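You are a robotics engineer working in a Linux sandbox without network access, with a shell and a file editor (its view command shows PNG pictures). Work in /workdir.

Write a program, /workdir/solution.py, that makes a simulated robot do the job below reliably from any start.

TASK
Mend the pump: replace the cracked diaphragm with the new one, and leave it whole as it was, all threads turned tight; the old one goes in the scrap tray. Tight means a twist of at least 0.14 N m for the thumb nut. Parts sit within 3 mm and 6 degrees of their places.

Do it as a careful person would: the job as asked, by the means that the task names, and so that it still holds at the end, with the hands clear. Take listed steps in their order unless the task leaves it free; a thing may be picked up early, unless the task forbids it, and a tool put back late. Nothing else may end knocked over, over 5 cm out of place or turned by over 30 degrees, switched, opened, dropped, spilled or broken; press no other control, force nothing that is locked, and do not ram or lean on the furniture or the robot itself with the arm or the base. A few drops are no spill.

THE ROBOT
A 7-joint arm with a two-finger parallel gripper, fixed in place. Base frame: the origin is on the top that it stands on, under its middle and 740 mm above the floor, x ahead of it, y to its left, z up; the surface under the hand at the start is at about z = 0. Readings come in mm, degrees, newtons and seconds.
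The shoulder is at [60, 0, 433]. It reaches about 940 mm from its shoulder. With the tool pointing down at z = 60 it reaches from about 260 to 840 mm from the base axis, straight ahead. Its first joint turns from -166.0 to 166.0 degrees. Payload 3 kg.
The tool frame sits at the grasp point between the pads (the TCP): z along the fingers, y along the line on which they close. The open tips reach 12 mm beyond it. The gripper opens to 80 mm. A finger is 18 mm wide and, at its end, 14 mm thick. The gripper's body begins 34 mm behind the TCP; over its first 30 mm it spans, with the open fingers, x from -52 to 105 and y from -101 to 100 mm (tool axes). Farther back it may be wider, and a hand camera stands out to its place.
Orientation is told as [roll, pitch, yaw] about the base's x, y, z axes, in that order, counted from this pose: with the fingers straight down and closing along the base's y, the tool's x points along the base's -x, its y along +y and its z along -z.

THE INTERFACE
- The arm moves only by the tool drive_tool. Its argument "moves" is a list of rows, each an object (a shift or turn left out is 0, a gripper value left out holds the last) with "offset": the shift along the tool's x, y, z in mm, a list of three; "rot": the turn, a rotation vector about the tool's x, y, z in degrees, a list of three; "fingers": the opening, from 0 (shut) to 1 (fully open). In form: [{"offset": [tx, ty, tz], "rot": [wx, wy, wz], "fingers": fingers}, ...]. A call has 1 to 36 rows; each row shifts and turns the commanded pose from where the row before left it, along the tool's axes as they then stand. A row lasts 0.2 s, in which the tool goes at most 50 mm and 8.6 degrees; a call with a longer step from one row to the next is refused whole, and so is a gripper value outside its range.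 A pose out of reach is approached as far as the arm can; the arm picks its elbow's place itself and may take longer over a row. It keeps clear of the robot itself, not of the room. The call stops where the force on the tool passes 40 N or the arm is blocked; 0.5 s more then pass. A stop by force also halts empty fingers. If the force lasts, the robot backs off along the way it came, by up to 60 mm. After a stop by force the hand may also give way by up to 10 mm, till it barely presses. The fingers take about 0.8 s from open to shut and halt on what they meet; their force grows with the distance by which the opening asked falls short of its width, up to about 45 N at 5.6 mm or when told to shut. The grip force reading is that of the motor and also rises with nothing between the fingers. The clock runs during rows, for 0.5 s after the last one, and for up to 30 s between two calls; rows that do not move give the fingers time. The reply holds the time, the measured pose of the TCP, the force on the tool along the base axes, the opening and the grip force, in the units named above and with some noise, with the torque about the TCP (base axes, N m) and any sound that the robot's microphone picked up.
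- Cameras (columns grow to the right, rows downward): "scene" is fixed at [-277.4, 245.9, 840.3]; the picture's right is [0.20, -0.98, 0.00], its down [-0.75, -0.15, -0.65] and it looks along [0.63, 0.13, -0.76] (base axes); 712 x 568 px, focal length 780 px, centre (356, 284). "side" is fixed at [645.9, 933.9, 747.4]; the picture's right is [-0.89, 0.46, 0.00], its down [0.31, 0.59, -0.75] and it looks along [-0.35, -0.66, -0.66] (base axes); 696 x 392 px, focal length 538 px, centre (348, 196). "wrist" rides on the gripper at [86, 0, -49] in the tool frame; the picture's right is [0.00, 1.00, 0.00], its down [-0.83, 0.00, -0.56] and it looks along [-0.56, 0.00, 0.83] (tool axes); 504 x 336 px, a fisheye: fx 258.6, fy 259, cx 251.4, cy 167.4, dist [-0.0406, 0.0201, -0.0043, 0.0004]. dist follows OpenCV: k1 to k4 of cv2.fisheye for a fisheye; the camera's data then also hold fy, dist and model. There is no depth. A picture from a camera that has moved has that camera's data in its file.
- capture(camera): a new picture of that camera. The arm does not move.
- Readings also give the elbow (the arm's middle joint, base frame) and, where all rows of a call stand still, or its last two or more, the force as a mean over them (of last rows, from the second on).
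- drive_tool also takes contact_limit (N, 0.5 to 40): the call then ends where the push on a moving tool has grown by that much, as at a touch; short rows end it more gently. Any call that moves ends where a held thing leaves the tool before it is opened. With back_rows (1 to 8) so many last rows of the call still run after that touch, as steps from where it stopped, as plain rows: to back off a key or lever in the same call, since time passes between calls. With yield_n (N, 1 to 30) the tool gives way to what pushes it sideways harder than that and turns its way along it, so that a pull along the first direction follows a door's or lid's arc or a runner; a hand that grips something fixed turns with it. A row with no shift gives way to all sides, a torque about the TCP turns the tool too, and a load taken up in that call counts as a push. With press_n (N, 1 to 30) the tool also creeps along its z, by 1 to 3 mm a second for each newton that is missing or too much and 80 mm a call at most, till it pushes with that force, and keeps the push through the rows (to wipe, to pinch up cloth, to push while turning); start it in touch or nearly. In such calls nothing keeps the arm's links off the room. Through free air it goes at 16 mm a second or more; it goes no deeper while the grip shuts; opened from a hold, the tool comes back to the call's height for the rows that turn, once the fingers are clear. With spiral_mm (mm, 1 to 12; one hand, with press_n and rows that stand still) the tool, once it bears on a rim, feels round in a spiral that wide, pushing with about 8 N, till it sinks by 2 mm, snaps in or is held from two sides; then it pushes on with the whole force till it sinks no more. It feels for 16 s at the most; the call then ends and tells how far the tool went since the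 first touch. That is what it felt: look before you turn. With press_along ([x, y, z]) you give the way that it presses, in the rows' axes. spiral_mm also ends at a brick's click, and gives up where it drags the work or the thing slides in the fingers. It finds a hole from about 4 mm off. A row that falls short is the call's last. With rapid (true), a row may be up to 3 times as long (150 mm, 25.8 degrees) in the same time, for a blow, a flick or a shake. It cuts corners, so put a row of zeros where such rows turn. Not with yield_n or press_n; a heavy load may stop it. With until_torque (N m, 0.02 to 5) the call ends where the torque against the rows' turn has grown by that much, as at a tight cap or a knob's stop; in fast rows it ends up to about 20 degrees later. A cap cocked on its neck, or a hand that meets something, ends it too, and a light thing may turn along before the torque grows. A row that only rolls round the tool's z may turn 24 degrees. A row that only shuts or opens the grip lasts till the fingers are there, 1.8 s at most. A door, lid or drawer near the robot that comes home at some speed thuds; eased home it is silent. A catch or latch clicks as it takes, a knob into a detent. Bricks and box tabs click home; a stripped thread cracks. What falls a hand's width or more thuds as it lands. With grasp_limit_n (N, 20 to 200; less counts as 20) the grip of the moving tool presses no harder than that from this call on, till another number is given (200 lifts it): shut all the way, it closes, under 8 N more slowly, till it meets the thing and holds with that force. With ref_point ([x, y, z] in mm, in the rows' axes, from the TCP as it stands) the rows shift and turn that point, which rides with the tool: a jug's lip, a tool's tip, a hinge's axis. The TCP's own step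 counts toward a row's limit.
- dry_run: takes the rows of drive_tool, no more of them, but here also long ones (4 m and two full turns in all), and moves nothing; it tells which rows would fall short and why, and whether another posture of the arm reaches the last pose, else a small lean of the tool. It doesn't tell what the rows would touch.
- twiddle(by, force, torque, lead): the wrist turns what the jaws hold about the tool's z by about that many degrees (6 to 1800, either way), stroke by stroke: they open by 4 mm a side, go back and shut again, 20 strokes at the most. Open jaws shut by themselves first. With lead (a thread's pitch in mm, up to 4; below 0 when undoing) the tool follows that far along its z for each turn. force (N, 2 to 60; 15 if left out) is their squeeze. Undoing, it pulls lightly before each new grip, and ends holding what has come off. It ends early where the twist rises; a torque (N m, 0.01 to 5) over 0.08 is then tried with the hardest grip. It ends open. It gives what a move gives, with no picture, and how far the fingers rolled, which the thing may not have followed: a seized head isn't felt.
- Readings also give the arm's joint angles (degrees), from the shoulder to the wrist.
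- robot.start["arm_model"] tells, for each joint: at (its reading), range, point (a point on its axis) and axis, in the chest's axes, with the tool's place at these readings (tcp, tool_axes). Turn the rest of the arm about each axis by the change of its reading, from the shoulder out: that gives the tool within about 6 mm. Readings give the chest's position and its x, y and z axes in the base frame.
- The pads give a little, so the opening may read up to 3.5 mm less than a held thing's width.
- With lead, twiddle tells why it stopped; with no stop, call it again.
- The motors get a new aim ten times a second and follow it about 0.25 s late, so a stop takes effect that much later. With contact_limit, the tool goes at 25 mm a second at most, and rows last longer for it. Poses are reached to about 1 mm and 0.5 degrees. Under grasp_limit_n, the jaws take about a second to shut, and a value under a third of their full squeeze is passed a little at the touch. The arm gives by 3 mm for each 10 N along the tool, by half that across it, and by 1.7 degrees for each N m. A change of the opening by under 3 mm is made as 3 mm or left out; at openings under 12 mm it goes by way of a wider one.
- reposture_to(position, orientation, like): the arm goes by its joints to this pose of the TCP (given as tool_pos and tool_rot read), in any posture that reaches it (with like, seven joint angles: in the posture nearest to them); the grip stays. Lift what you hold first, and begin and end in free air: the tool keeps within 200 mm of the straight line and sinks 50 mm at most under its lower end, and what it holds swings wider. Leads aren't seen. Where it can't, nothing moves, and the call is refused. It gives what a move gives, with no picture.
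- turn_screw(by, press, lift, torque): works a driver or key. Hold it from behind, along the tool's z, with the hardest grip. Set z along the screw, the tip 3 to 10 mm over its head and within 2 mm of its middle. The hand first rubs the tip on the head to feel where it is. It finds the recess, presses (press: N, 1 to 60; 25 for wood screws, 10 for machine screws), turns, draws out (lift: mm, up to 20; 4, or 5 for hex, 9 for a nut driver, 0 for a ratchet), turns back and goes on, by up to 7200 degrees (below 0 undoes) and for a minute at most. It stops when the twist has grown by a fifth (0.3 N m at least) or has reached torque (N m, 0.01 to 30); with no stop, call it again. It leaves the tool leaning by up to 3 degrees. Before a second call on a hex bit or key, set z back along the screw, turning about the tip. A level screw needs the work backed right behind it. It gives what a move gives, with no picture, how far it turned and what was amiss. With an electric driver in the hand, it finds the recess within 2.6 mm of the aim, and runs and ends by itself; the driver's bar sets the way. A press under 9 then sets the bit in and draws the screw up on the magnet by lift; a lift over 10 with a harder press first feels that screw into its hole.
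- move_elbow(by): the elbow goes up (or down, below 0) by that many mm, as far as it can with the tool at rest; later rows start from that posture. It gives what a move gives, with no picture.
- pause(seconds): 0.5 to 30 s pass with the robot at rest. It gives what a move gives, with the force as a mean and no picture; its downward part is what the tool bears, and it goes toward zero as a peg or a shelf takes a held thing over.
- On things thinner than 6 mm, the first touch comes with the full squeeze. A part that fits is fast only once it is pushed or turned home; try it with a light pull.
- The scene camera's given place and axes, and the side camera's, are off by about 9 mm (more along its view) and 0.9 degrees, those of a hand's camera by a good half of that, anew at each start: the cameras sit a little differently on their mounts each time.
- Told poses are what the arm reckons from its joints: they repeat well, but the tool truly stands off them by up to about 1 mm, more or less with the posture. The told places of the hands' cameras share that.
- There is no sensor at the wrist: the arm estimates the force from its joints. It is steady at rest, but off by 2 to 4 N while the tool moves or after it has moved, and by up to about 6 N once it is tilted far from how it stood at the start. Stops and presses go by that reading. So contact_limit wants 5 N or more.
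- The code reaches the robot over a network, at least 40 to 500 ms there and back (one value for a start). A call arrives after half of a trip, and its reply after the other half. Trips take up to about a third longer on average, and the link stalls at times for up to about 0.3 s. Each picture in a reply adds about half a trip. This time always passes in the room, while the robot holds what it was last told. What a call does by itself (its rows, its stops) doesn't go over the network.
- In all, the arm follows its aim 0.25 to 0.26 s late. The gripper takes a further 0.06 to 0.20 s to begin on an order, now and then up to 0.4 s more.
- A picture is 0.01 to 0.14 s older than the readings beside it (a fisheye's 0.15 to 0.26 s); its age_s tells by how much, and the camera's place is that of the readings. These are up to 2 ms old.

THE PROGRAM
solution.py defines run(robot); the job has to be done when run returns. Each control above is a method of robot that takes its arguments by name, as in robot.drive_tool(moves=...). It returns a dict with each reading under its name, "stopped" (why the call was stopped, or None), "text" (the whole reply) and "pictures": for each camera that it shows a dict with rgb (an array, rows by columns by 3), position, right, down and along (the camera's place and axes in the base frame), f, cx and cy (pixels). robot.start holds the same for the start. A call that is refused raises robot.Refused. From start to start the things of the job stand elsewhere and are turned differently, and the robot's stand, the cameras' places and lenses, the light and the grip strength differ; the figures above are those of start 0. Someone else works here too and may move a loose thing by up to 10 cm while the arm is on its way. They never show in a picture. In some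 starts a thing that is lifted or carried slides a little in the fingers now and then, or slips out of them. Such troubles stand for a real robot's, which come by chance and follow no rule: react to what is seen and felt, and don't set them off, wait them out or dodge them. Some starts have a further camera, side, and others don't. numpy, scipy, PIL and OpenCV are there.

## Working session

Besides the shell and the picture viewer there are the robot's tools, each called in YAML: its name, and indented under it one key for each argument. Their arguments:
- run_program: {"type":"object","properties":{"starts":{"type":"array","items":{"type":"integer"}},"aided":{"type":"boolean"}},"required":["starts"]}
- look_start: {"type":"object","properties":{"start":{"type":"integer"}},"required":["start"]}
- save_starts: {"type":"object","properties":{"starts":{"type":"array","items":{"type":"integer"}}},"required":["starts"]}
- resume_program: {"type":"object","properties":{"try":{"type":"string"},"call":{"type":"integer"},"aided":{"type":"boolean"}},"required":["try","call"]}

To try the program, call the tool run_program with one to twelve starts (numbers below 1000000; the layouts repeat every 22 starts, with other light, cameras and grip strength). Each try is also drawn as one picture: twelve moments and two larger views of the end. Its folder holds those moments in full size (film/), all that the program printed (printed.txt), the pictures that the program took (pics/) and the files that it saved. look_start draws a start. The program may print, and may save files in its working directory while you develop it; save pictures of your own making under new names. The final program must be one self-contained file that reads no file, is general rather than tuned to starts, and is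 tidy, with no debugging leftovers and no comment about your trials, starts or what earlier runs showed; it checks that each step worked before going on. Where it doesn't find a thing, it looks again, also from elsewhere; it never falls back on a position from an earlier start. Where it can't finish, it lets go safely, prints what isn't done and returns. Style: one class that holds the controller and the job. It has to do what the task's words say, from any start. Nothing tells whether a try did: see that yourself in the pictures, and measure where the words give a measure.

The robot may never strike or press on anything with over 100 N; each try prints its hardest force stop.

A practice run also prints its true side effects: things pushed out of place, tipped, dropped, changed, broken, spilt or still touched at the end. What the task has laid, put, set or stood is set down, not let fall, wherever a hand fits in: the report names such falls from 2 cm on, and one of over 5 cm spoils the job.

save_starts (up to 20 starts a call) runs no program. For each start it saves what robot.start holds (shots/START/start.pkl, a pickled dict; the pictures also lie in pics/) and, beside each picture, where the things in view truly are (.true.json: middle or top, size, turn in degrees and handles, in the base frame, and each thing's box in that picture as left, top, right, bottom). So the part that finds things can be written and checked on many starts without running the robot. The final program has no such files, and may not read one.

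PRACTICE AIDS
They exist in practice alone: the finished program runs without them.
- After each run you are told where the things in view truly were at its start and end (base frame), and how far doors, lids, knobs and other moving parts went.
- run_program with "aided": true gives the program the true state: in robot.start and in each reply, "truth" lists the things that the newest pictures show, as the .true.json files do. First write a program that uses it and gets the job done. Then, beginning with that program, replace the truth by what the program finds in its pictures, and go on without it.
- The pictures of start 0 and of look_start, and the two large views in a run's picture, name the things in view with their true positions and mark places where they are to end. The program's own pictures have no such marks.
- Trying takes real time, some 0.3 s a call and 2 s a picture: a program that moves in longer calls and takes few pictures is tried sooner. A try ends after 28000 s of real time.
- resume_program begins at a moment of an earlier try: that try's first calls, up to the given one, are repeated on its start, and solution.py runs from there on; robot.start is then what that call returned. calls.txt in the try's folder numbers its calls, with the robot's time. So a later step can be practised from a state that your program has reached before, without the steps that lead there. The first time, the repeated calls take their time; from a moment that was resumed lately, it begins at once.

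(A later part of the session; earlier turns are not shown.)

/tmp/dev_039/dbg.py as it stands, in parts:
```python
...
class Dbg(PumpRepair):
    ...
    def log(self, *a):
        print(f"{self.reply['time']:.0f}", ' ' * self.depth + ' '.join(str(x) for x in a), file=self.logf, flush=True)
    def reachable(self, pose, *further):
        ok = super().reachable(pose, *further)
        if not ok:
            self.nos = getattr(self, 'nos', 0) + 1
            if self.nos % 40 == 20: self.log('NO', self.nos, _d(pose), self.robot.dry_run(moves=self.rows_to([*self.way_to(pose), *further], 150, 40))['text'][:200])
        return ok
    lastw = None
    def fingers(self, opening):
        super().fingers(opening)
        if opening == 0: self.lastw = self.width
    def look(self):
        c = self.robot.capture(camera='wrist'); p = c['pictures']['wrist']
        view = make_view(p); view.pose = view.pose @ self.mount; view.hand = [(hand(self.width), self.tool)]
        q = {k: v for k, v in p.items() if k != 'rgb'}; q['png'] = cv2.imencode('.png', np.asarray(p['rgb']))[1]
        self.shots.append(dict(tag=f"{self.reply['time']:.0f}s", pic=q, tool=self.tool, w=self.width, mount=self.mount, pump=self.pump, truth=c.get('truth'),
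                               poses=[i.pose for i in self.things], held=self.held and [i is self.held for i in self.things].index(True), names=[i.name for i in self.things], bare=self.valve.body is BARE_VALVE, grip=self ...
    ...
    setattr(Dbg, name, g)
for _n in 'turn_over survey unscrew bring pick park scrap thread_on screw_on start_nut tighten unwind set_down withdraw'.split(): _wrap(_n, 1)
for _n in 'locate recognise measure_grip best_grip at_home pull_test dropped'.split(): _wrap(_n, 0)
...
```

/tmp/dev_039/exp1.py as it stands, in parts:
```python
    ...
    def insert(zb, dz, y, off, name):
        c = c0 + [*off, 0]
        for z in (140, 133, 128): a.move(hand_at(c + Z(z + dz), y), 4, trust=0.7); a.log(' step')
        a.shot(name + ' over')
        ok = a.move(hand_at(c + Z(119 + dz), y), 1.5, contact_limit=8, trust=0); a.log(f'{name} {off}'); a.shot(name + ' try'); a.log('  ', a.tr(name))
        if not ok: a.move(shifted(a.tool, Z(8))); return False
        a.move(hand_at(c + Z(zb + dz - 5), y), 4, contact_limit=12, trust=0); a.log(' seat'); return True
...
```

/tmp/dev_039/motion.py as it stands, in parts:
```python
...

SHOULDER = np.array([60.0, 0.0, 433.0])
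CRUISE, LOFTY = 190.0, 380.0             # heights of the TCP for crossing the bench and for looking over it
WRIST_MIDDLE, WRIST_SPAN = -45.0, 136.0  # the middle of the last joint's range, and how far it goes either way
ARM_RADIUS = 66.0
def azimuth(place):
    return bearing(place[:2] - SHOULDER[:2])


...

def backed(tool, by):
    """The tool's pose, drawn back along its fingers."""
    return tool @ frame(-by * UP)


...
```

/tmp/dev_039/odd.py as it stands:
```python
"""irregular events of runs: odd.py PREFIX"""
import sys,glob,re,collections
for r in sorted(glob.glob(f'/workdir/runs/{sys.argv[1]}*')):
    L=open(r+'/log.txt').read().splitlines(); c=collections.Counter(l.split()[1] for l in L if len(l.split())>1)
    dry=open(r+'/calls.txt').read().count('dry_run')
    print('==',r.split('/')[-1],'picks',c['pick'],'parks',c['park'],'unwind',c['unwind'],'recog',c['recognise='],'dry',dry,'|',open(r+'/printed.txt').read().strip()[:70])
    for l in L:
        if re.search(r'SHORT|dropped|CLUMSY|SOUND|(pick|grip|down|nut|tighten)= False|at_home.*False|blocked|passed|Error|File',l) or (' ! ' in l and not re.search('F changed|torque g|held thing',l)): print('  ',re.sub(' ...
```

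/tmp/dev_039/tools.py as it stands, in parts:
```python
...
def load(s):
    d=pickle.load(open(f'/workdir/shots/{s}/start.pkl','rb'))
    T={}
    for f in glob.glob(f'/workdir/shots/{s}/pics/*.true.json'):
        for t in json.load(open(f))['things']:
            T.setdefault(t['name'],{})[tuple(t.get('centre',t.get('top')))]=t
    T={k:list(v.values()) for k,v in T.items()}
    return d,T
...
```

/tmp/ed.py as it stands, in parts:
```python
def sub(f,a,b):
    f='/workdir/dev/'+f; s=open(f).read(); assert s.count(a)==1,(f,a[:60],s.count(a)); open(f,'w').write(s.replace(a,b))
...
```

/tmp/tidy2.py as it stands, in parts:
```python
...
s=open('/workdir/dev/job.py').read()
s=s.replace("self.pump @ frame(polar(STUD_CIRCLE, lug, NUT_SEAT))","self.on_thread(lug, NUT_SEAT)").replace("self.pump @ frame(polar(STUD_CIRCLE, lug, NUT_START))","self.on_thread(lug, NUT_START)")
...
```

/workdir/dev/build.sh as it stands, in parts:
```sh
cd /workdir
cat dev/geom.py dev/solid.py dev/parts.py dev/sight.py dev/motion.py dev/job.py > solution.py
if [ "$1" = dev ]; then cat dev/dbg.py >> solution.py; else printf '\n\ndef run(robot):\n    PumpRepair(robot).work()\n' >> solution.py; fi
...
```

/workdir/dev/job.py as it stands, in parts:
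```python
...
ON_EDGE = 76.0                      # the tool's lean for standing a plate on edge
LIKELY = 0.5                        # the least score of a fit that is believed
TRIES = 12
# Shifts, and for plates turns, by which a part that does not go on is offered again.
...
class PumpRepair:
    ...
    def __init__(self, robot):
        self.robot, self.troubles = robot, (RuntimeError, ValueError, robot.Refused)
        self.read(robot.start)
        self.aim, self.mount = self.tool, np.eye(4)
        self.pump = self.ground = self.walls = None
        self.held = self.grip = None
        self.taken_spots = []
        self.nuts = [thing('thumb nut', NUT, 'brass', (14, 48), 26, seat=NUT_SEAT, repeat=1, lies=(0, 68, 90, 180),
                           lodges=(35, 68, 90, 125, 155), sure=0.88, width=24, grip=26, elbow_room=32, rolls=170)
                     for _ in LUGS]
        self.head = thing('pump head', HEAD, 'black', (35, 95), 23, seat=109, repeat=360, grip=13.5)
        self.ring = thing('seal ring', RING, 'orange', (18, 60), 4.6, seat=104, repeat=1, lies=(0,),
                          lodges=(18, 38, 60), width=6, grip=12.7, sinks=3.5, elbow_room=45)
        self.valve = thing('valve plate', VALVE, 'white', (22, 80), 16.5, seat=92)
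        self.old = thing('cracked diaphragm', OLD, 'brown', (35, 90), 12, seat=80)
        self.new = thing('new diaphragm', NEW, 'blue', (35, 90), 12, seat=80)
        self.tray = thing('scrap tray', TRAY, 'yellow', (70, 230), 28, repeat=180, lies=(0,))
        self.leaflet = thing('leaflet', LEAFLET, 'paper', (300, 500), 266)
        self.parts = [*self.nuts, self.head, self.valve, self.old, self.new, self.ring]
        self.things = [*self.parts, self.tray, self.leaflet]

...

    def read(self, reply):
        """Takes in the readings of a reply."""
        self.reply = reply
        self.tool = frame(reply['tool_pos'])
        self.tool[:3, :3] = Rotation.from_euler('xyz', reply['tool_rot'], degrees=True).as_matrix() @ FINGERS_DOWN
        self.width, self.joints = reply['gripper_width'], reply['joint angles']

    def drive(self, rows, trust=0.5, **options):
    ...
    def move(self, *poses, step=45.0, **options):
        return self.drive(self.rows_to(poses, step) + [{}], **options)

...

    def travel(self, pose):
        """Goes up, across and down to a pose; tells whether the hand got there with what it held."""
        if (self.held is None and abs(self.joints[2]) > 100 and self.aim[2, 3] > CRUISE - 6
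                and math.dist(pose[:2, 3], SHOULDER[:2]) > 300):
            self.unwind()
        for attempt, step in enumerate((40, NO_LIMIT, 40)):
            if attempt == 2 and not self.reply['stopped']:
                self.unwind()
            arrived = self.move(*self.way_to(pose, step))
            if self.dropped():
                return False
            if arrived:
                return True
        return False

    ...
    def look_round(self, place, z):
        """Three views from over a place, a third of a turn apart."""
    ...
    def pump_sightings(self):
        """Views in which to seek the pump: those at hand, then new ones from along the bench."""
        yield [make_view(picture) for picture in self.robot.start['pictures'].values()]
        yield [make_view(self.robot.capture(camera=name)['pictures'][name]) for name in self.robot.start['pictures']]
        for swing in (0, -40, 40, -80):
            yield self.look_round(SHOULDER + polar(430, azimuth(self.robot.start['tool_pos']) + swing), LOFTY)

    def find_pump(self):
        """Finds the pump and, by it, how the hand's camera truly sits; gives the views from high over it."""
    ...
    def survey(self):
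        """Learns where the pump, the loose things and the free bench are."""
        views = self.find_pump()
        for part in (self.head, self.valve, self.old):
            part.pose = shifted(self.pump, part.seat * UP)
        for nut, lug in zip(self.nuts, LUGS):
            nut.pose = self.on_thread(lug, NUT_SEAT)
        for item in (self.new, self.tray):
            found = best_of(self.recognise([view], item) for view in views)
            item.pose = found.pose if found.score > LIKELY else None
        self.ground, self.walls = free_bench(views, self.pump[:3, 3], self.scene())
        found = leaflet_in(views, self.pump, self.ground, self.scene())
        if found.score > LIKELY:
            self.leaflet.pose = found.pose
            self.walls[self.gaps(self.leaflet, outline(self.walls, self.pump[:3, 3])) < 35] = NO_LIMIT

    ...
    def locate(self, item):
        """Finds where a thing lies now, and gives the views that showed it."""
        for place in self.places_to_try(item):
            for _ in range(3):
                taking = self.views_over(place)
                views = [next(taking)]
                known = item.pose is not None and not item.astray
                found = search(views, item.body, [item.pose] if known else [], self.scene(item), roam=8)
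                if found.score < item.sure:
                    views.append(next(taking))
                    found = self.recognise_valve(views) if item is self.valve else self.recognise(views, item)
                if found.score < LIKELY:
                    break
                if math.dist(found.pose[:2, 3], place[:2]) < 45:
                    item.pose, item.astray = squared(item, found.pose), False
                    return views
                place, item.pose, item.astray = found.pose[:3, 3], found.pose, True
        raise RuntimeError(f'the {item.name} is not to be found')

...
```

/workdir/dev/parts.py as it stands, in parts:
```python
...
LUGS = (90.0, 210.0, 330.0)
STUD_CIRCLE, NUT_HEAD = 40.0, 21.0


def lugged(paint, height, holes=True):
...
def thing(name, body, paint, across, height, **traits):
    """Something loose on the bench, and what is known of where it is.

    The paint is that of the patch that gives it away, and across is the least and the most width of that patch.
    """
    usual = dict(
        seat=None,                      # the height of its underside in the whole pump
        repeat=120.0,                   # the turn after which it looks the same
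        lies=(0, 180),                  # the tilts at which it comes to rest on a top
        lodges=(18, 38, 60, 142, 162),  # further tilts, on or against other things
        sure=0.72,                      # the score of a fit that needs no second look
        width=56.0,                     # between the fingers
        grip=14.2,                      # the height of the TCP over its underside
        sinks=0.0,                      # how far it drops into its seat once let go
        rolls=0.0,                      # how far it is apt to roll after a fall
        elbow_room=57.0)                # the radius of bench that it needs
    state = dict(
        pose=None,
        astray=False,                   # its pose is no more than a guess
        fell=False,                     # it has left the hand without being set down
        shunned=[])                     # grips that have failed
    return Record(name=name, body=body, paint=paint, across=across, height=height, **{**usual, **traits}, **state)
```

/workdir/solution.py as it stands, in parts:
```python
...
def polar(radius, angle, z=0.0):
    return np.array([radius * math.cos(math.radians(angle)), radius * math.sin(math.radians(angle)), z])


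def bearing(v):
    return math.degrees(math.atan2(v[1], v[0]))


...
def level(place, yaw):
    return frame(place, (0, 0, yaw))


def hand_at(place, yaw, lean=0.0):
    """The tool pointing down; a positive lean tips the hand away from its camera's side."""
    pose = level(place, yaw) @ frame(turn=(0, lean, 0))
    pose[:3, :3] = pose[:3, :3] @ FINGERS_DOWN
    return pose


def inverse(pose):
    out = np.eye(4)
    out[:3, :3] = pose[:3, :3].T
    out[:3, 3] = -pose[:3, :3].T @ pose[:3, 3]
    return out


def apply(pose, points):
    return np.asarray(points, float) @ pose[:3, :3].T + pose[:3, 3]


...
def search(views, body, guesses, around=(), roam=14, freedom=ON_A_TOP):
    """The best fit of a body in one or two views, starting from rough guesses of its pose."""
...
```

```bash
cd /workdir; cat > /tmp/e90.py <<'E'
import sys; sys.path.insert(0,'/tmp')
from ed import *
sub('motion.py',"""SHOULDER = np.array([60.0, 0.0, 433.0])
""","""SHOULDER = np.array([60.0, 0.0, 433.0])
MAST = np.array([-163.0, 178.0, 0.0])    # the foot of the mast on the robot's own stand
""")
sub('motion.py',"""def backed(tool, by):""","""def round_the_mast(place):
    \"\"\"Poses that lead from a place beside the mast close round its back, then up over the shoulder to its front.\"\"\"
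    for angle in np.arange(bearing(place - MAST) % 360, 400, 15):
        radius = np.interp(angle, (150, 180, 220, 320), (182, 170, 170, 220))
        place = MAST + polar(radius, angle, np.interp(angle, (190, 280), (420, 880)))
        yield hand_at(place, 180 if angle < 250 else azimuth(place) + 20)


def backed(tool, by):""")
sub('job.py',"""    def travel(self, pose):""","""    def unhook(self):
        \"\"\"Frees the arm if it has the mast in its crook, which bars the way to the bench; the elbow is kept high.\"\"\"
        elbow, place = np.array(self.reply['elbow']), self.tool[:3, 3]
        ahead, left, _ = apply(inverse(level(elbow, bearing(place - elbow))), MAST)
        if ahead < 0 or left > 60 or azimuth(place) < azimuth(MAST) - 40:
            return
        self.move(hand_at(place, 90), hand_at(place, 180))
        for pose in round_the_mast(place):
            if not self.move(pose, step=12):
                raise RuntimeError('the arm does not get out from behind the mast')
            self.read(self.robot.move_elbow(by=100))

    def travel(self, pose):""")
sub('job.py',"""            yield self.look_round(SHOULDER + polar(430, azimuth(self.robot.start['tool_pos']) + swing), LOFTY)""",
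"""            way = min(azimuth(self.robot.start['tool_pos']) + swing, azimuth(MAST) - 40)
            yield self.look_round(SHOULDER + polar(430, way), LOFTY)""")
sub('job.py',"""        views = self.find_pump()
""","""        self.unhook()
        views = self.find_pump()
""")
sub('job.py',"""                if found.score < LIKELY:
                    break
                if math.dist(found.pose""","""                if found.score < item.likely:
                    break
                if math.dist(found.pose""")
sub('job.py',"""lodges=(35, 68, 90, 125, 155), sure=0.88, width=24, grip=26, elbow_room=32, rolls=170)
                     for _ in LUGS]""","""lodges=(35, 68, 90, 125, 155), likely=0.6, sure=0.88, width=24, grip=26, elbow_room=32,
                           rolls=170) for _ in LUGS]""")
sub('parts.py',"""        sure=0.72, ""","""        likely=LIKELY,                  # the least score of a fit that is believed
        sure=0.72, """)
sub('job.py',"""LIKELY = 0.5                        # the least score of a fit that is believed
""","")
sub('parts.py',"""STUD_CIRCLE, NUT_HEAD = 40.0, 21.0
""","""STUD_CIRCLE, NUT_HEAD = 40.0, 21.0
LIKELY = 0.5  # the score from which a fit is believed
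""")
sub('parts.py',"likely=LIKELY,                  # the least score of a fit that is believed","likely=LIKELY,                  # the score that a fit of it needs to be believed")
sub('dbg.py',"""    lastw = None
""","""    def read(self, reply):
        super().read(reply)
        for l in reply['text'].split('\\n'):
            if re.search('lean[te]|thud|heard|crack', l): self.log('LEANT', reply['tool_pos'], l[:160])
    lastw = None
""")
sub('dbg.py',"tighten unwind set_down","tighten unwind unhook set_down")
sub('odd.py',"SHORT|dropped","SHORT|LEANT|dropped")
E
python3 /tmp/e90.py; sh dev/build.sh dev; python3 - <<'E'
import sys; sys.path.insert(0,'/workdir')
from solution import *
print(azimuth(MAST))
import pickle; s=pickle.load(open('/workdir/shots/0/start.pkl','rb')); print(s.keys()); print(s['text'][:600])
E
python3 /tmp/t70.py
```

```text
141.40291288069517
dict_keys(['stopped', 'text', 'time', 'tool_pos', 'tool_rot', 'ft_force', 'wrist_torque', 'gripper_width', 'grip_force', 'joint angles', 'elbow', 'chest position', 'chest axes', 'pictures', 'arm_model'])
time: 0.0
tool_pos: [239.5, 347.5, 415.3]
tool_rot: [0.0, 0.0, 0.0]
ft_force: [0.0, 0.0, 0.0]
wrist_torque: [0.0, 0.0, 0.0]
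gripper_width: 79.9
grip_force: 0.1
joint angles: [61.4, -26.6, 1.2, 148.0, 0.6, 58.5, 62.2]
elbow: [26.0, -57.9, 752.8]
chest position: [0.2, -0.2, 432.9]
chest axes: [[1.0, -0.0002, 0.0], [0.0002, 1.0, 0.0], [0.0, 0.0, 1.0]]
0 037_start110 [[211, -80], [162, -121], [91, -139], [-160, -43], [-85, -142]]
1 038_start133 [[239, -74], [302, -71], [114, -152], [150, -71], [-96, -136]]
2 037_start112 [[166, 9], [-113, -121], [81, -145], [-160, -43], [145, -80]]
3 038_start135 [[-142, -85], [-208, -88], [-95, -136], [-166, 3], [125, -109]]
4 038_start136 [[165, 20], [251, -76], [91, -139], [151, -70], [-75, -148]]
5 038_start137 [[164, 23], [252, -72], [-141, 63], [152, -68], [-134, -97]]
6 038_start138 [[159, 46], [163, 119], [264, -75], [152, -67], [73, -149]]
7 037_start117 [[-191, -66], [178, 9], [-129, -105], [145, -80], [136, 95]]
8 037_start118 [[160, 43], [-148, -76], [-133, 100], [-165, 14], [151, -70]]
9 038_start141 [[164, 24], [141, 88], [264, -75], [152, -67], [-127, -107]]
10 037_start120 [[165, 19], [-150, 36], [89, -140], [150, -71], [-122, -112]]
11 032_start77 [[-166, -9], [178, -2], [-222, -44], [142, 86], [140, -90]]
12 038_start144 [[166, 9], [213, 173], [-210, -41], [145, -80], [-113, -122]]
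13 037_start123 [[161, 42], [129, 104], [-209, 158], [-139, 91], [150, -71]]
14 038_start146 [[166, 9], [-142, -85], [148, 75], [-166, 3], [145, -81]]
15 026_start15 [[160, 43], [129, 104], [-121, -113], [-163, -32], [145, -80]]
16 037_start126 [[178, 12], [263, -76], [-111, -123], [146, -78], [134, 97]]
17 026_start17 [[-210, -41], [-188, 30], [-183, -110], [150, -70], [148, 75]]
18 038_start150 [[178, 9], [251, -77], [314, -72], [145, -80], [136, 95]]
19 038_start151 [[178, 12], [252, -73], [92, -138], [135, 97], [140, -63]]
20 037_start130 [[161, 41], [-106, -128], [127, 87], [-158, -52], [154, -61]]
21 038_start153 [[251, -76], [156, 109], [97, 120], [-117, 117], [139, -90]]
nut to front edge [ 78.    98.   146.25 189.   269.75]
```

View /workdir/v/m.png

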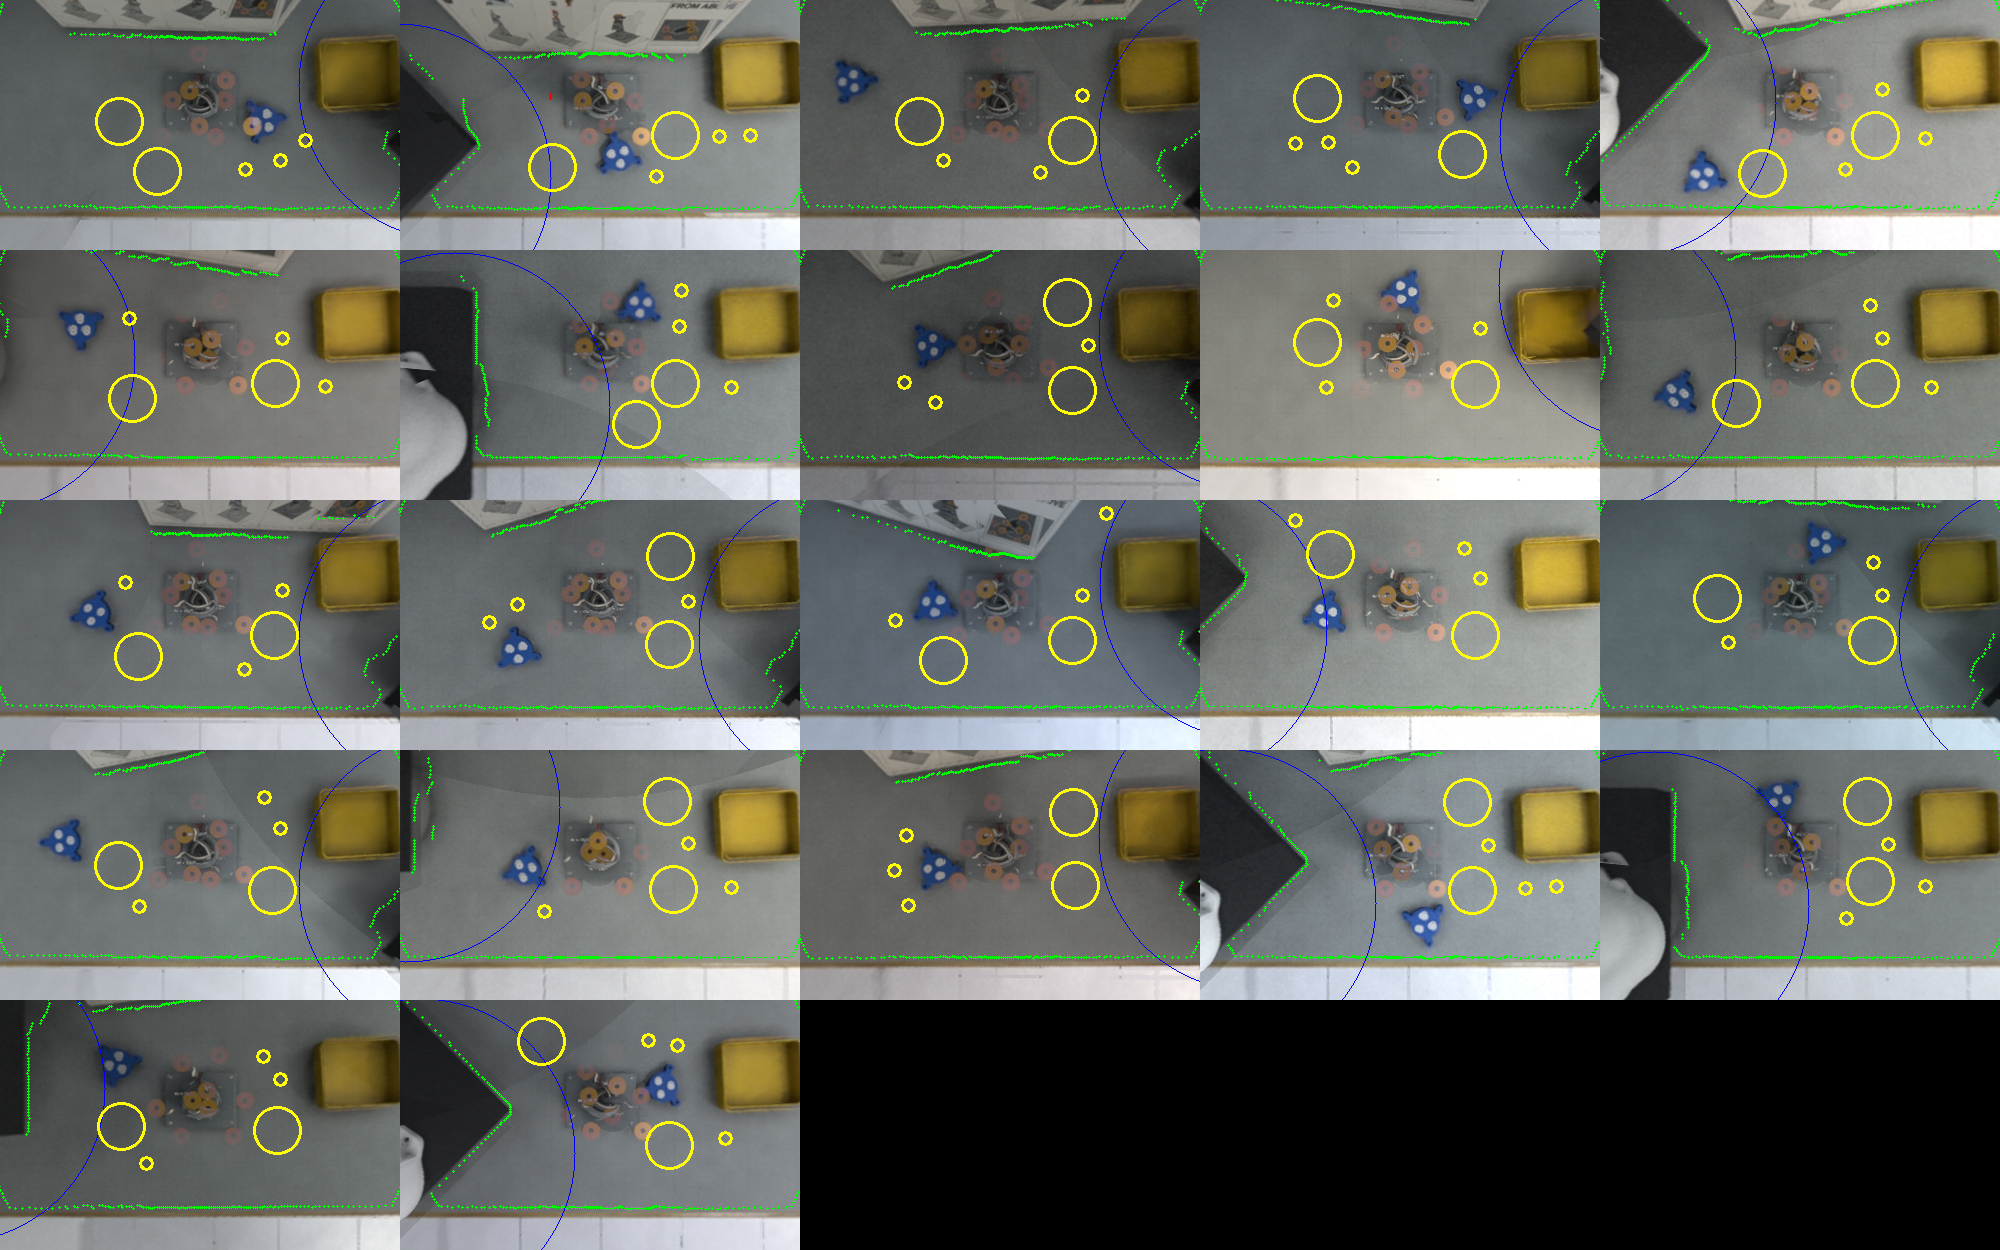

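```bash
cd /workdir; md5sum solution.py
```

```text
60910c99fff5d889ac91624dcc53615a  solution.py
```

run_program:
  starts: [240,880064,166,167,161,165,170,172,173,155,175,160]
  aided: true

```text
start 240: the program ran to its end; ended at 934 s after 554 calls; force stops 0; side effects: none; picture: runs/052_start240/film.png
truly, at the start (base frame, mm): new diaphragm middle [12.0, 347.0, 6.0], turned 13.0 degrees; valve plate middle [75.0, 500.0, 100.0], turned 90.0 degrees; pump head middle [75.0, 500.0, 121.0], turned 90.0 degrees; thumb nut middle [45.0, 500.0, 131.0], turned 90.0 degrees; thumb nut middle [105.0, 465.0, 131.0], turned 90.0 degrees; thumb nut middle [105.0, 535.0, 131.0], turned 90.0 degrees; cracked diaphragm middle [75.0, 500.0, 86.0], turned 90.0 degrees; scrap top [35.0, 800.0, 4.0], turned 93.0 degrees; leaflet middle [-222.0, 478.0, 133.0], turned 97.0 degrees
truly, at the end (base frame, mm): new diaphragm middle [91.0, 508.0, 86.0], turned -30.0 degrees; valve plate middle [75.0, 500.0, 100.0], turned 90.0 degrees; pump head middle [75.0, 500.0, 120.0], turned 90.0 degrees; thumb nut middle [45.0, 500.0, 130.0], turned -81.0 degrees; thumb nut middle [105.0, 465.0, 130.0], turned -62.0 degrees; thumb nut middle [105.0, 535.0, 130.0], turned -64.0 degrees; cracked diaphragm middle [23.0, 804.0, 10.0], turned 100.0 degrees; scrap top [34.0, 799.0, 4.0], turned 93.0 degrees; leaflet middle [-222.0, 478.0, 133.0], turned 97.0 degrees; scrap tray middle [34.0, 799.0, 14.0], turned 93.0 degrees
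The pump is mended.

start 880064: the program ran to its end; ended at 1206 s after 756 calls; force stops 0; side effects: none; picture: runs/052_start880064/film.png
truly, at the start (base frame, mm): new diaphragm middle [12.0, 347.0, 6.0], turned 13.0 degrees; valve plate middle [75.0, 500.0, 100.0], turned 90.0 degrees; pump head middle [75.0, 500.0, 121.0], turned 90.0 degrees; thumb nut middle [45.0, 500.0, 131.0], turned 90.0 degrees; thumb nut middle [105.0, 465.0, 131.0], turned 90.0 degrees; thumb nut middle [105.0, 535.0, 131.0], turned 90.0 degrees; cracked diaphragm middle [75.0, 500.0, 86.0], turned 90.0 degrees; scrap top [35.0, 800.0, 4.0], turned 93.0 degrees; leaflet middle [-222.0, 478.0, 133.0], turned 97.0 degrees
truly, at the end (base frame, mm): new diaphragm middle [90.0, 508.0, 86.0], turned -30.0 degrees; valve plate middle [76.0, 501.0, 100.0], turned 90.0 degrees; seal ring middle [85.0, 501.0, 107.0], turned 90.0 degrees; pump head middle [76.0, 500.0, 121.0], turned 90.0 degrees; thumb nut middle [170.0, 369.0, 13.0], turned 32.0 degrees; thumb nut middle [211.0, 393.0, 13.0], turned -173.0 degrees; thumb nut middle [219.0, 597.0, 13.0], turned -168.0 degrees; cracked diaphragm middle [24.0, 799.0, 10.0], turned 106.0 degrees; scrap top [31.0, 798.0, 4.0], turned 93.0 degrees; leaflet middle [-222.0, 478.0, 133.0], turned 97.0 degrees
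The thumb nut slipped from the fingers.
The thumb nut slipped from the fingers.
Stopped: a thumb nut does not catch on its stud. Not done: turn the thumb nuts tight.

start 166: the program ran to its end; ended at 998 s after 529 calls; force stops 0; side effects: none; picture: runs/052_start166/film.png
truly, at the start (base frame, mm): new diaphragm middle [486.0, 484.0, 6.0], turned -9.0 degrees; valve plate middle [406.0, 371.0, 100.0], turned -135.0 degrees; seal ring middle [400.0, 378.0, 107.0], turned -135.0 degrees; pump head middle [406.0, 371.0, 121.0], turned -135.0 degrees; thumb nut middle [428.0, 350.0, 131.0], turned -135.0 degrees; thumb nut middle [410.0, 417.0, 131.0], turned -135.0 degrees; thumb nut middle [361.0, 368.0, 131.0], turned -135.0 degrees; cracked diaphragm middle [406.0, 371.0, 86.0], turned -135.0 degrees; scrap top [223.0, 131.0, 4.0], turned -132.0 degrees
truly, at the end (base frame, mm): new diaphragm middle [391.0, 376.0, 86.0], turned 105.0 degrees; valve plate middle [407.0, 372.0, 100.0], turned -135.0 degrees; seal ring middle [400.0, 379.0, 106.0], turned -135.0 degrees; pump head middle [407.0, 372.0, 120.0], turned -135.0 degrees; thumb nut middle [428.0, 350.0, 130.0], turned 53.0 degrees; thumb nut middle [410.0, 417.0, 130.0], turned 75.0 degrees; thumb nut middle [361.0, 368.0, 130.0], turned 69.0 degrees; cracked diaphragm middle [246.0, 137.0, 10.0], turned 157.0 degrees; scrap top [223.0, 131.0, 4.0], turned -132.0 degrees; leaflet middle [641.0, 280.0, 133.0], turned -148.0 degrees; scrap tray middle [223.0, 131.0, 14.0], turned -132.0 degrees
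The pump is mended.

start 167: the program ran to its end; ended at 958 s after 514 calls; force stops 0; side effects: none; picture: runs/052_start167/film.png
truly, at the start (base frame, mm): new diaphragm middle [269.0, 242.0, 6.0], turned -87.0 degrees; valve plate middle [336.0, 371.0, 100.0], turned 45.0 degrees; seal ring middle [343.0, 364.0, 107.0], turned 45.0 degrees; pump head middle [336.0, 371.0, 121.0], turned 45.0 degrees; thumb nut middle [315.0, 393.0, 131.0], turned 45.0 degrees; thumb nut middle [333.0, 326.0, 131.0], turned 45.0 degrees; thumb nut middle [382.0, 375.0, 131.0], turned 45.0 degrees; cracked diaphragm middle [336.0, 371.0, 86.0], turned 45.0 degrees; scrap top [520.0, 612.0, 4.0], turned 48.0 degrees
truly, at the end (base frame, mm): new diaphragm middle [353.0, 368.0, 86.0], turned -75.0 degrees; valve plate middle [335.0, 371.0, 100.0], turned 45.0 degrees; seal ring middle [342.0, 364.0, 106.0], turned 45.0 degrees; pump head middle [336.0, 370.0, 120.0], turned 45.0 degrees; thumb nut middle [315.0, 393.0, 130.0], turned -126.0 degrees; thumb nut middle [333.0, 326.0, 130.0], turned -109.0 degrees; thumb nut middle [382.0, 375.0, 130.0], turned -110.0 degrees; cracked diaphragm middle [512.0, 616.0, 10.0], turned 68.0 degrees; scrap top [520.0, 612.0, 4.0], turned 48.0 degrees; leaflet middle [203.0, 684.0, 133.0], turned 42.0 degrees; scrap tray middle [520.0, 612.0, 14.0], turned 48.0 degrees
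The pump is mended.

start 161: the program ran to its end; ended at 908 s after 535 calls; force stops 1, the hardest at 40 N; side effects: none; picture: runs/052_start161/film.png
truly, at the start (base frame, mm): new diaphragm middle [496.0, 461.0, 6.0], turned 139.0 degrees; valve plate middle [406.0, 371.0, 100.0], turned -135.0 degrees; pump head middle [406.0, 371.0, 121.0], turned -135.0 degrees; thumb nut middle [428.0, 350.0, 131.0], turned -135.0 degrees; thumb nut middle [410.0, 417.0, 131.0], turned -135.0 degrees; thumb nut middle [361.0, 368.0, 131.0], turned -135.0 degrees; cracked diaphragm middle [406.0, 371.0, 86.0], turned -135.0 degrees; scrap top [223.0, 131.0, 4.0], turned -132.0 degrees
truly, at the end (base frame, mm): new diaphragm middle [391.0, 376.0, 86.0], turned 105.0 degrees; valve plate middle [407.0, 372.0, 100.0], turned -135.0 degrees; pump head middle [406.0, 371.0, 120.0], turned -135.0 degrees; thumb nut middle [428.0, 350.0, 130.0], turned 54.0 degrees; thumb nut middle [410.0, 417.0, 130.0], turned 74.0 degrees; thumb nut middle [361.0, 368.0, 130.0], turned 73.0 degrees; cracked diaphragm middle [231.0, 125.0, 10.0], turned -126.0 degrees; scrap top [223.0, 131.0, 4.0], turned -132.0 degrees; leaflet middle [646.0, 217.0, 133.0], turned -118.0 degrees; scrap tray middle [223.0, 131.0, 14.0], turned -132.0 degrees
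The pump is mended.

start 165: the program ran to its end; ended at 1120 s after 539 calls; force stops 0; side effects: none; picture: runs/052_start165/film.png
truly, at the start (base frame, mm): new diaphragm middle [506.0, 488.0, 6.0], turned 116.0 degrees; valve plate middle [477.0, 301.0, 100.0], turned -135.0 degrees; seal ring middle [470.0, 307.0, 107.0], turned -135.0 degrees; pump head middle [477.0, 301.0, 121.0], turned -135.0 degrees; thumb nut middle [499.0, 279.0, 131.0], turned -135.0 degrees; thumb nut middle [481.0, 346.0, 131.0], turned -135.0 degrees; thumb nut middle [432.0, 297.0, 131.0], turned -135.0 degrees; cracked diaphragm middle [477.0, 301.0, 86.0], turned -135.0 degrees; scrap top [293.0, 60.0, 4.0], turned -132.0 degrees; leaflet middle [715.0, 140.0, 133.0], turned -118.0 degrees
truly, at the end (base frame, mm): new diaphragm middle [462.0, 305.0, 86.0], turned 105.0 degrees; valve plate middle [478.0, 301.0, 100.0], turned -135.0 degrees; seal ring middle [471.0, 308.0, 106.0], turned -135.0 degrees; pump head middle [477.0, 301.0, 120.0], turned -135.0 degrees; thumb nut middle [499.0, 279.0, 130.0], turned 60.0 degrees; thumb nut middle [481.0, 346.0, 130.0], turned 95.0 degrees; thumb nut middle [432.0, 297.0, 130.0], turned 84.0 degrees; cracked diaphragm middle [309.0, 59.0, 10.0], turned 150.0 degrees; scrap top [293.0, 60.0, 4.0], turned -132.0 degrees; leaflet middle [715.0, 140.0, 133.0], turned -118.0 degrees; scrap tray middle [293.0, 60.0, 14.0], turned -132.0 degrees
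The pump is mended.

start 170: the program ran to its end; ended at 970 s after 514 calls; force stops 0; side effects: none; picture: runs/052_start170/film.png
truly, at the start (base frame, mm): new diaphragm middle [295.0, -125.0, 6.0], turned 108.0 degrees; valve plate middle [450.0, -75.0, 100.0], turned 0.0 degrees; pump head middle [450.0, -75.0, 121.0], turned 0.0 degrees; thumb nut middle [450.0, -45.0, 131.0], turned 0.0 degrees; thumb nut middle [415.0, -105.0, 131.0], turned 0.0 degrees; thumb nut middle [485.0, -105.0, 131.0], turned 0.0 degrees; cracked diaphragm middle [450.0, -75.0, 86.0], turned 0.0 degrees; scrap top [750.0, -35.0, 4.0], turned 3.0 degrees
truly, at the end (base frame, mm): new diaphragm middle [441.0, -90.0, 86.0], turned 120.0 degrees; valve plate middle [450.0, -75.0, 100.0], turned 1.0 degrees; pump head middle [450.0, -76.0, 120.0], turned 0.0 degrees; thumb nut middle [450.0, -45.0, 130.0], turned 107.0 degrees; thumb nut middle [415.0, -105.0, 130.0], turned -143.0 degrees; thumb nut middle [485.0, -105.0, 130.0], turned -138.0 degrees; cracked diaphragm middle [749.0, -23.0, 10.0], turned 21.0 degrees; scrap top [750.0, -35.0, 4.0], turned 3.0 degrees; leaflet middle [458.0, 230.0, 133.0], turned -2.0 degrees; scrap tray middle [750.0, -35.0, 14.0], turned 3.0 degrees
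The thumb nut slipped from the fingers.
The pump is mended.

start 172: the program ran to its end; ended at 1032 s after 514 calls; force stops 0; side effects: none; picture: runs/052_start172/film.png
truly, at the start (base frame, mm): new diaphragm middle [362.0, 259.0, 6.0], turned 116.0 degrees; valve plate middle [230.0, 336.0, 100.0], turned 45.0 degrees; seal ring middle [237.0, 329.0, 107.0], turned 45.0 degrees; pump head middle [230.0, 336.0, 121.0], turned 45.0 degrees; thumb nut middle [209.0, 357.0, 131.0], turned 45.0 degrees; thumb nut middle [226.0, 290.0, 131.0], turned 45.0 degrees; thumb nut middle [275.0, 339.0, 131.0], turned 45.0 degrees; cracked diaphragm middle [230.0, 336.0, 86.0], turned 45.0 degrees; scrap top [414.0, 576.0, 4.0], turned 48.0 degrees; leaflet middle [62.0, 575.0, 133.0], turned 54.0 degrees; scrap tray middle [414.0, 576.0, 14.0], turned 48.0 degrees
truly, at the end (base frame, mm): new diaphragm middle [235.0, 320.0, 86.0], turned 165.0 degrees; valve plate middle [230.0, 336.0, 100.0], turned 45.0 degrees; seal ring middle [237.0, 329.0, 106.0], turned 45.0 degrees; pump head middle [230.0, 335.0, 120.0], turned 45.0 degrees; thumb nut middle [209.0, 357.0, 130.0], turned -117.0 degrees; thumb nut middle [226.0, 290.0, 130.0], turned -96.0 degrees; thumb nut middle [275.0, 339.0, 130.0], turned -95.0 degrees; cracked diaphragm middle [404.0, 578.0, 10.0], turned 73.0 degrees; scrap top [414.0, 576.0, 4.0], turned 48.0 degrees; leaflet middle [62.0, 575.0, 133.0], turned 54.0 degrees; scrap tray middle [414.0, 576.0, 14.0], turned 48.0 degrees
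The pump is mended.

start 173: the program ran to its end; ended at 1002 s after 545 calls; force stops 0; side effects: none; picture: runs/052_start173/film.png
truly, at the start (base frame, mm): new diaphragm middle [301.0, 222.0, 6.0], turned 71.0 degrees; valve plate middle [350.0, 125.0, 100.0], turned 0.0 degrees; seal ring middle [350.0, 115.0, 107.0], turned 0.0 degrees; pump head middle [350.0, 125.0, 121.0], turned 0.0 degrees; thumb nut middle [350.0, 155.0, 131.0], turned 0.0 degrees; thumb nut middle [315.0, 95.0, 131.0], turned 0.0 degrees; thumb nut middle [385.0, 95.0, 131.0], turned 0.0 degrees; cracked diaphragm middle [350.0, 125.0, 86.0], turned 0.0 degrees; scrap top [650.0, 165.0, 4.0], turned 3.0 degrees
truly, at the end (base frame, mm): new diaphragm middle [350.0, 124.0, 86.0], turned 0.0 degrees; valve plate middle [350.0, 125.0, 100.0], turned 0.0 degrees; pump head middle [349.0, 124.0, 120.0], turned 0.0 degrees; thumb nut middle [350.0, 155.0, 130.0], turned -162.0 degrees; thumb nut middle [315.0, 95.0, 130.0], turned -131.0 degrees; thumb nut middle [385.0, 95.0, 130.0], turned -144.0 degrees; cracked diaphragm middle [645.0, 173.0, 10.0], turned 31.0 degrees; scrap top [650.0, 165.0, 4.0], turned 3.0 degrees; leaflet middle [340.0, 441.0, 133.0], turned 5.0 degrees; scrap tray middle [650.0, 165.0, 14.0], turned 3.0 degrees
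The pump is mended.

start 155: the program ran to its end; ended at 908 s after 512 calls; force stops 0; side effects: none; picture: runs/052_start155/film.png
truly, at the start (base frame, mm): new diaphragm middle [337.0, 339.0, 6.0], turned 178.0 degrees; valve plate middle [230.0, 406.0, 100.0], turned 45.0 degrees; seal ring middle [237.0, 400.0, 107.0], turned 45.0 degrees; pump head middle [230.0, 406.0, 121.0], turned 45.0 degrees; thumb nut middle [209.0, 428.0, 131.0], turned 45.0 degrees; thumb nut middle [226.0, 361.0, 131.0], turned 45.0 degrees; thumb nut middle [275.0, 410.0, 131.0], turned 45.0 degrees; cracked diaphragm middle [230.0, 406.0, 86.0], turned 45.0 degrees; scrap top [414.0, 647.0, 4.0], turned 48.0 degrees
truly, at the end (base frame, mm): new diaphragm middle [235.0, 390.0, 86.0], turned 165.0 degrees; valve plate middle [230.0, 407.0, 100.0], turned 45.0 degrees; seal ring middle [237.0, 400.0, 106.0], turned 45.0 degrees; pump head middle [231.0, 406.0, 120.0], turned 45.0 degrees; thumb nut middle [209.0, 428.0, 130.0], turned -106.0 degrees; thumb nut middle [226.0, 361.0, 130.0], turned -85.0 degrees; thumb nut middle [275.0, 410.0, 130.0], turned -94.0 degrees; cracked diaphragm middle [403.0, 648.0, 10.0], turned 76.0 degrees; scrap top [414.0, 647.0, 4.0], turned 48.0 degrees; leaflet middle [89.0, 525.0, 133.0], turned 44.0 degrees; scrap tray middle [414.0, 647.0, 14.0], turned 48.0 degrees
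The pump is mended.

start 175: the program ran to its end; ended at 940 s after 524 calls; force stops 0; side effects: none; picture: runs/052_start175/film.png
truly, at the start (base frame, mm): new diaphragm middle [313.0, 432.0, 6.0], turned -94.0 degrees; valve plate middle [230.0, 336.0, 100.0], turned 45.0 degrees; seal ring middle [237.0, 329.0, 107.0], turned 45.0 degrees; pump head middle [230.0, 336.0, 121.0], turned 45.0 degrees; thumb nut middle [209.0, 357.0, 131.0], turned 45.0 degrees; thumb nut middle [226.0, 290.0, 131.0], turned 45.0 degrees; thumb nut middle [275.0, 339.0, 131.0], turned 45.0 degrees; cracked diaphragm middle [230.0, 336.0, 86.0], turned 45.0 degrees; scrap top [414.0, 576.0, 4.0], turned 48.0 degrees; leaflet middle [85.0, 644.0, 133.0], turned 41.0 degrees
truly, at the end (base frame, mm): new diaphragm middle [235.0, 320.0, 86.0], turned 165.0 degrees; valve plate middle [230.0, 336.0, 100.0], turned 45.0 degrees; seal ring middle [237.0, 329.0, 106.0], turned 46.0 degrees; pump head middle [229.0, 336.0, 120.0], turned 45.0 degrees; thumb nut middle [209.0, 357.0, 130.0], turned -118.0 degrees; thumb nut middle [226.0, 290.0, 130.0], turned -105.0 degrees; thumb nut middle [275.0, 339.0, 130.0], turned -104.0 degrees; cracked diaphragm middle [406.0, 579.0, 10.0], turned 73.0 degrees; scrap top [414.0, 576.0, 4.0], turned 48.0 degrees; leaflet middle [85.0, 644.0, 133.0], turned 41.0 degrees; scrap tray middle [414.0, 576.0, 14.0], turned 48.0 degrees
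The pump is mended.

start 160: the program ran to its end; ended at 1053 s after 533 calls; force stops 0; side effects: none; picture: runs/052_start160/film.png
truly, at the start (base frame, mm): new diaphragm middle [436.0, 197.0, 6.0], turned -125.0 degrees; valve plate middle [350.0, 125.0, 100.0], turned 0.0 degrees; seal ring middle [350.0, 115.0, 107.0], turned 0.0 degrees; pump head middle [350.0, 125.0, 121.0], turned 0.0 degrees; thumb nut middle [350.0, 155.0, 131.0], turned 0.0 degrees; thumb nut middle [315.0, 95.0, 131.0], turned 0.0 degrees; thumb nut middle [385.0, 95.0, 131.0], turned 0.0 degrees; cracked diaphragm middle [350.0, 125.0, 86.0], turned 0.0 degrees; scrap top [650.0, 165.0, 4.0], turned 3.0 degrees; leaflet middle [363.0, 445.0, 133.0], turned 4.0 degrees
truly, at the end (base frame, mm): new diaphragm middle [359.0, 110.0, 86.0], turned -120.0 degrees; valve plate middle [350.0, 125.0, 100.0], turned 0.0 degrees; seal ring middle [350.0, 116.0, 106.0], turned 0.0 degrees; pump head middle [349.0, 125.0, 120.0], turned 0.0 degrees; thumb nut middle [350.0, 155.0, 130.0], turned -147.0 degrees; thumb nut middle [315.0, 95.0, 130.0], turned -135.0 degrees; thumb nut middle [385.0, 95.0, 130.0], turned -134.0 degrees; cracked diaphragm middle [645.0, 172.0, 10.0], turned 31.0 degrees; scrap top [650.0, 165.0, 4.0], turned 3.0 degrees; leaflet middle [363.0, 445.0, 133.0], turned 4.0 degrees; scrap tray middle [650.0, 165.0, 14.0], turned 3.0 degrees
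The pump is mended.
```

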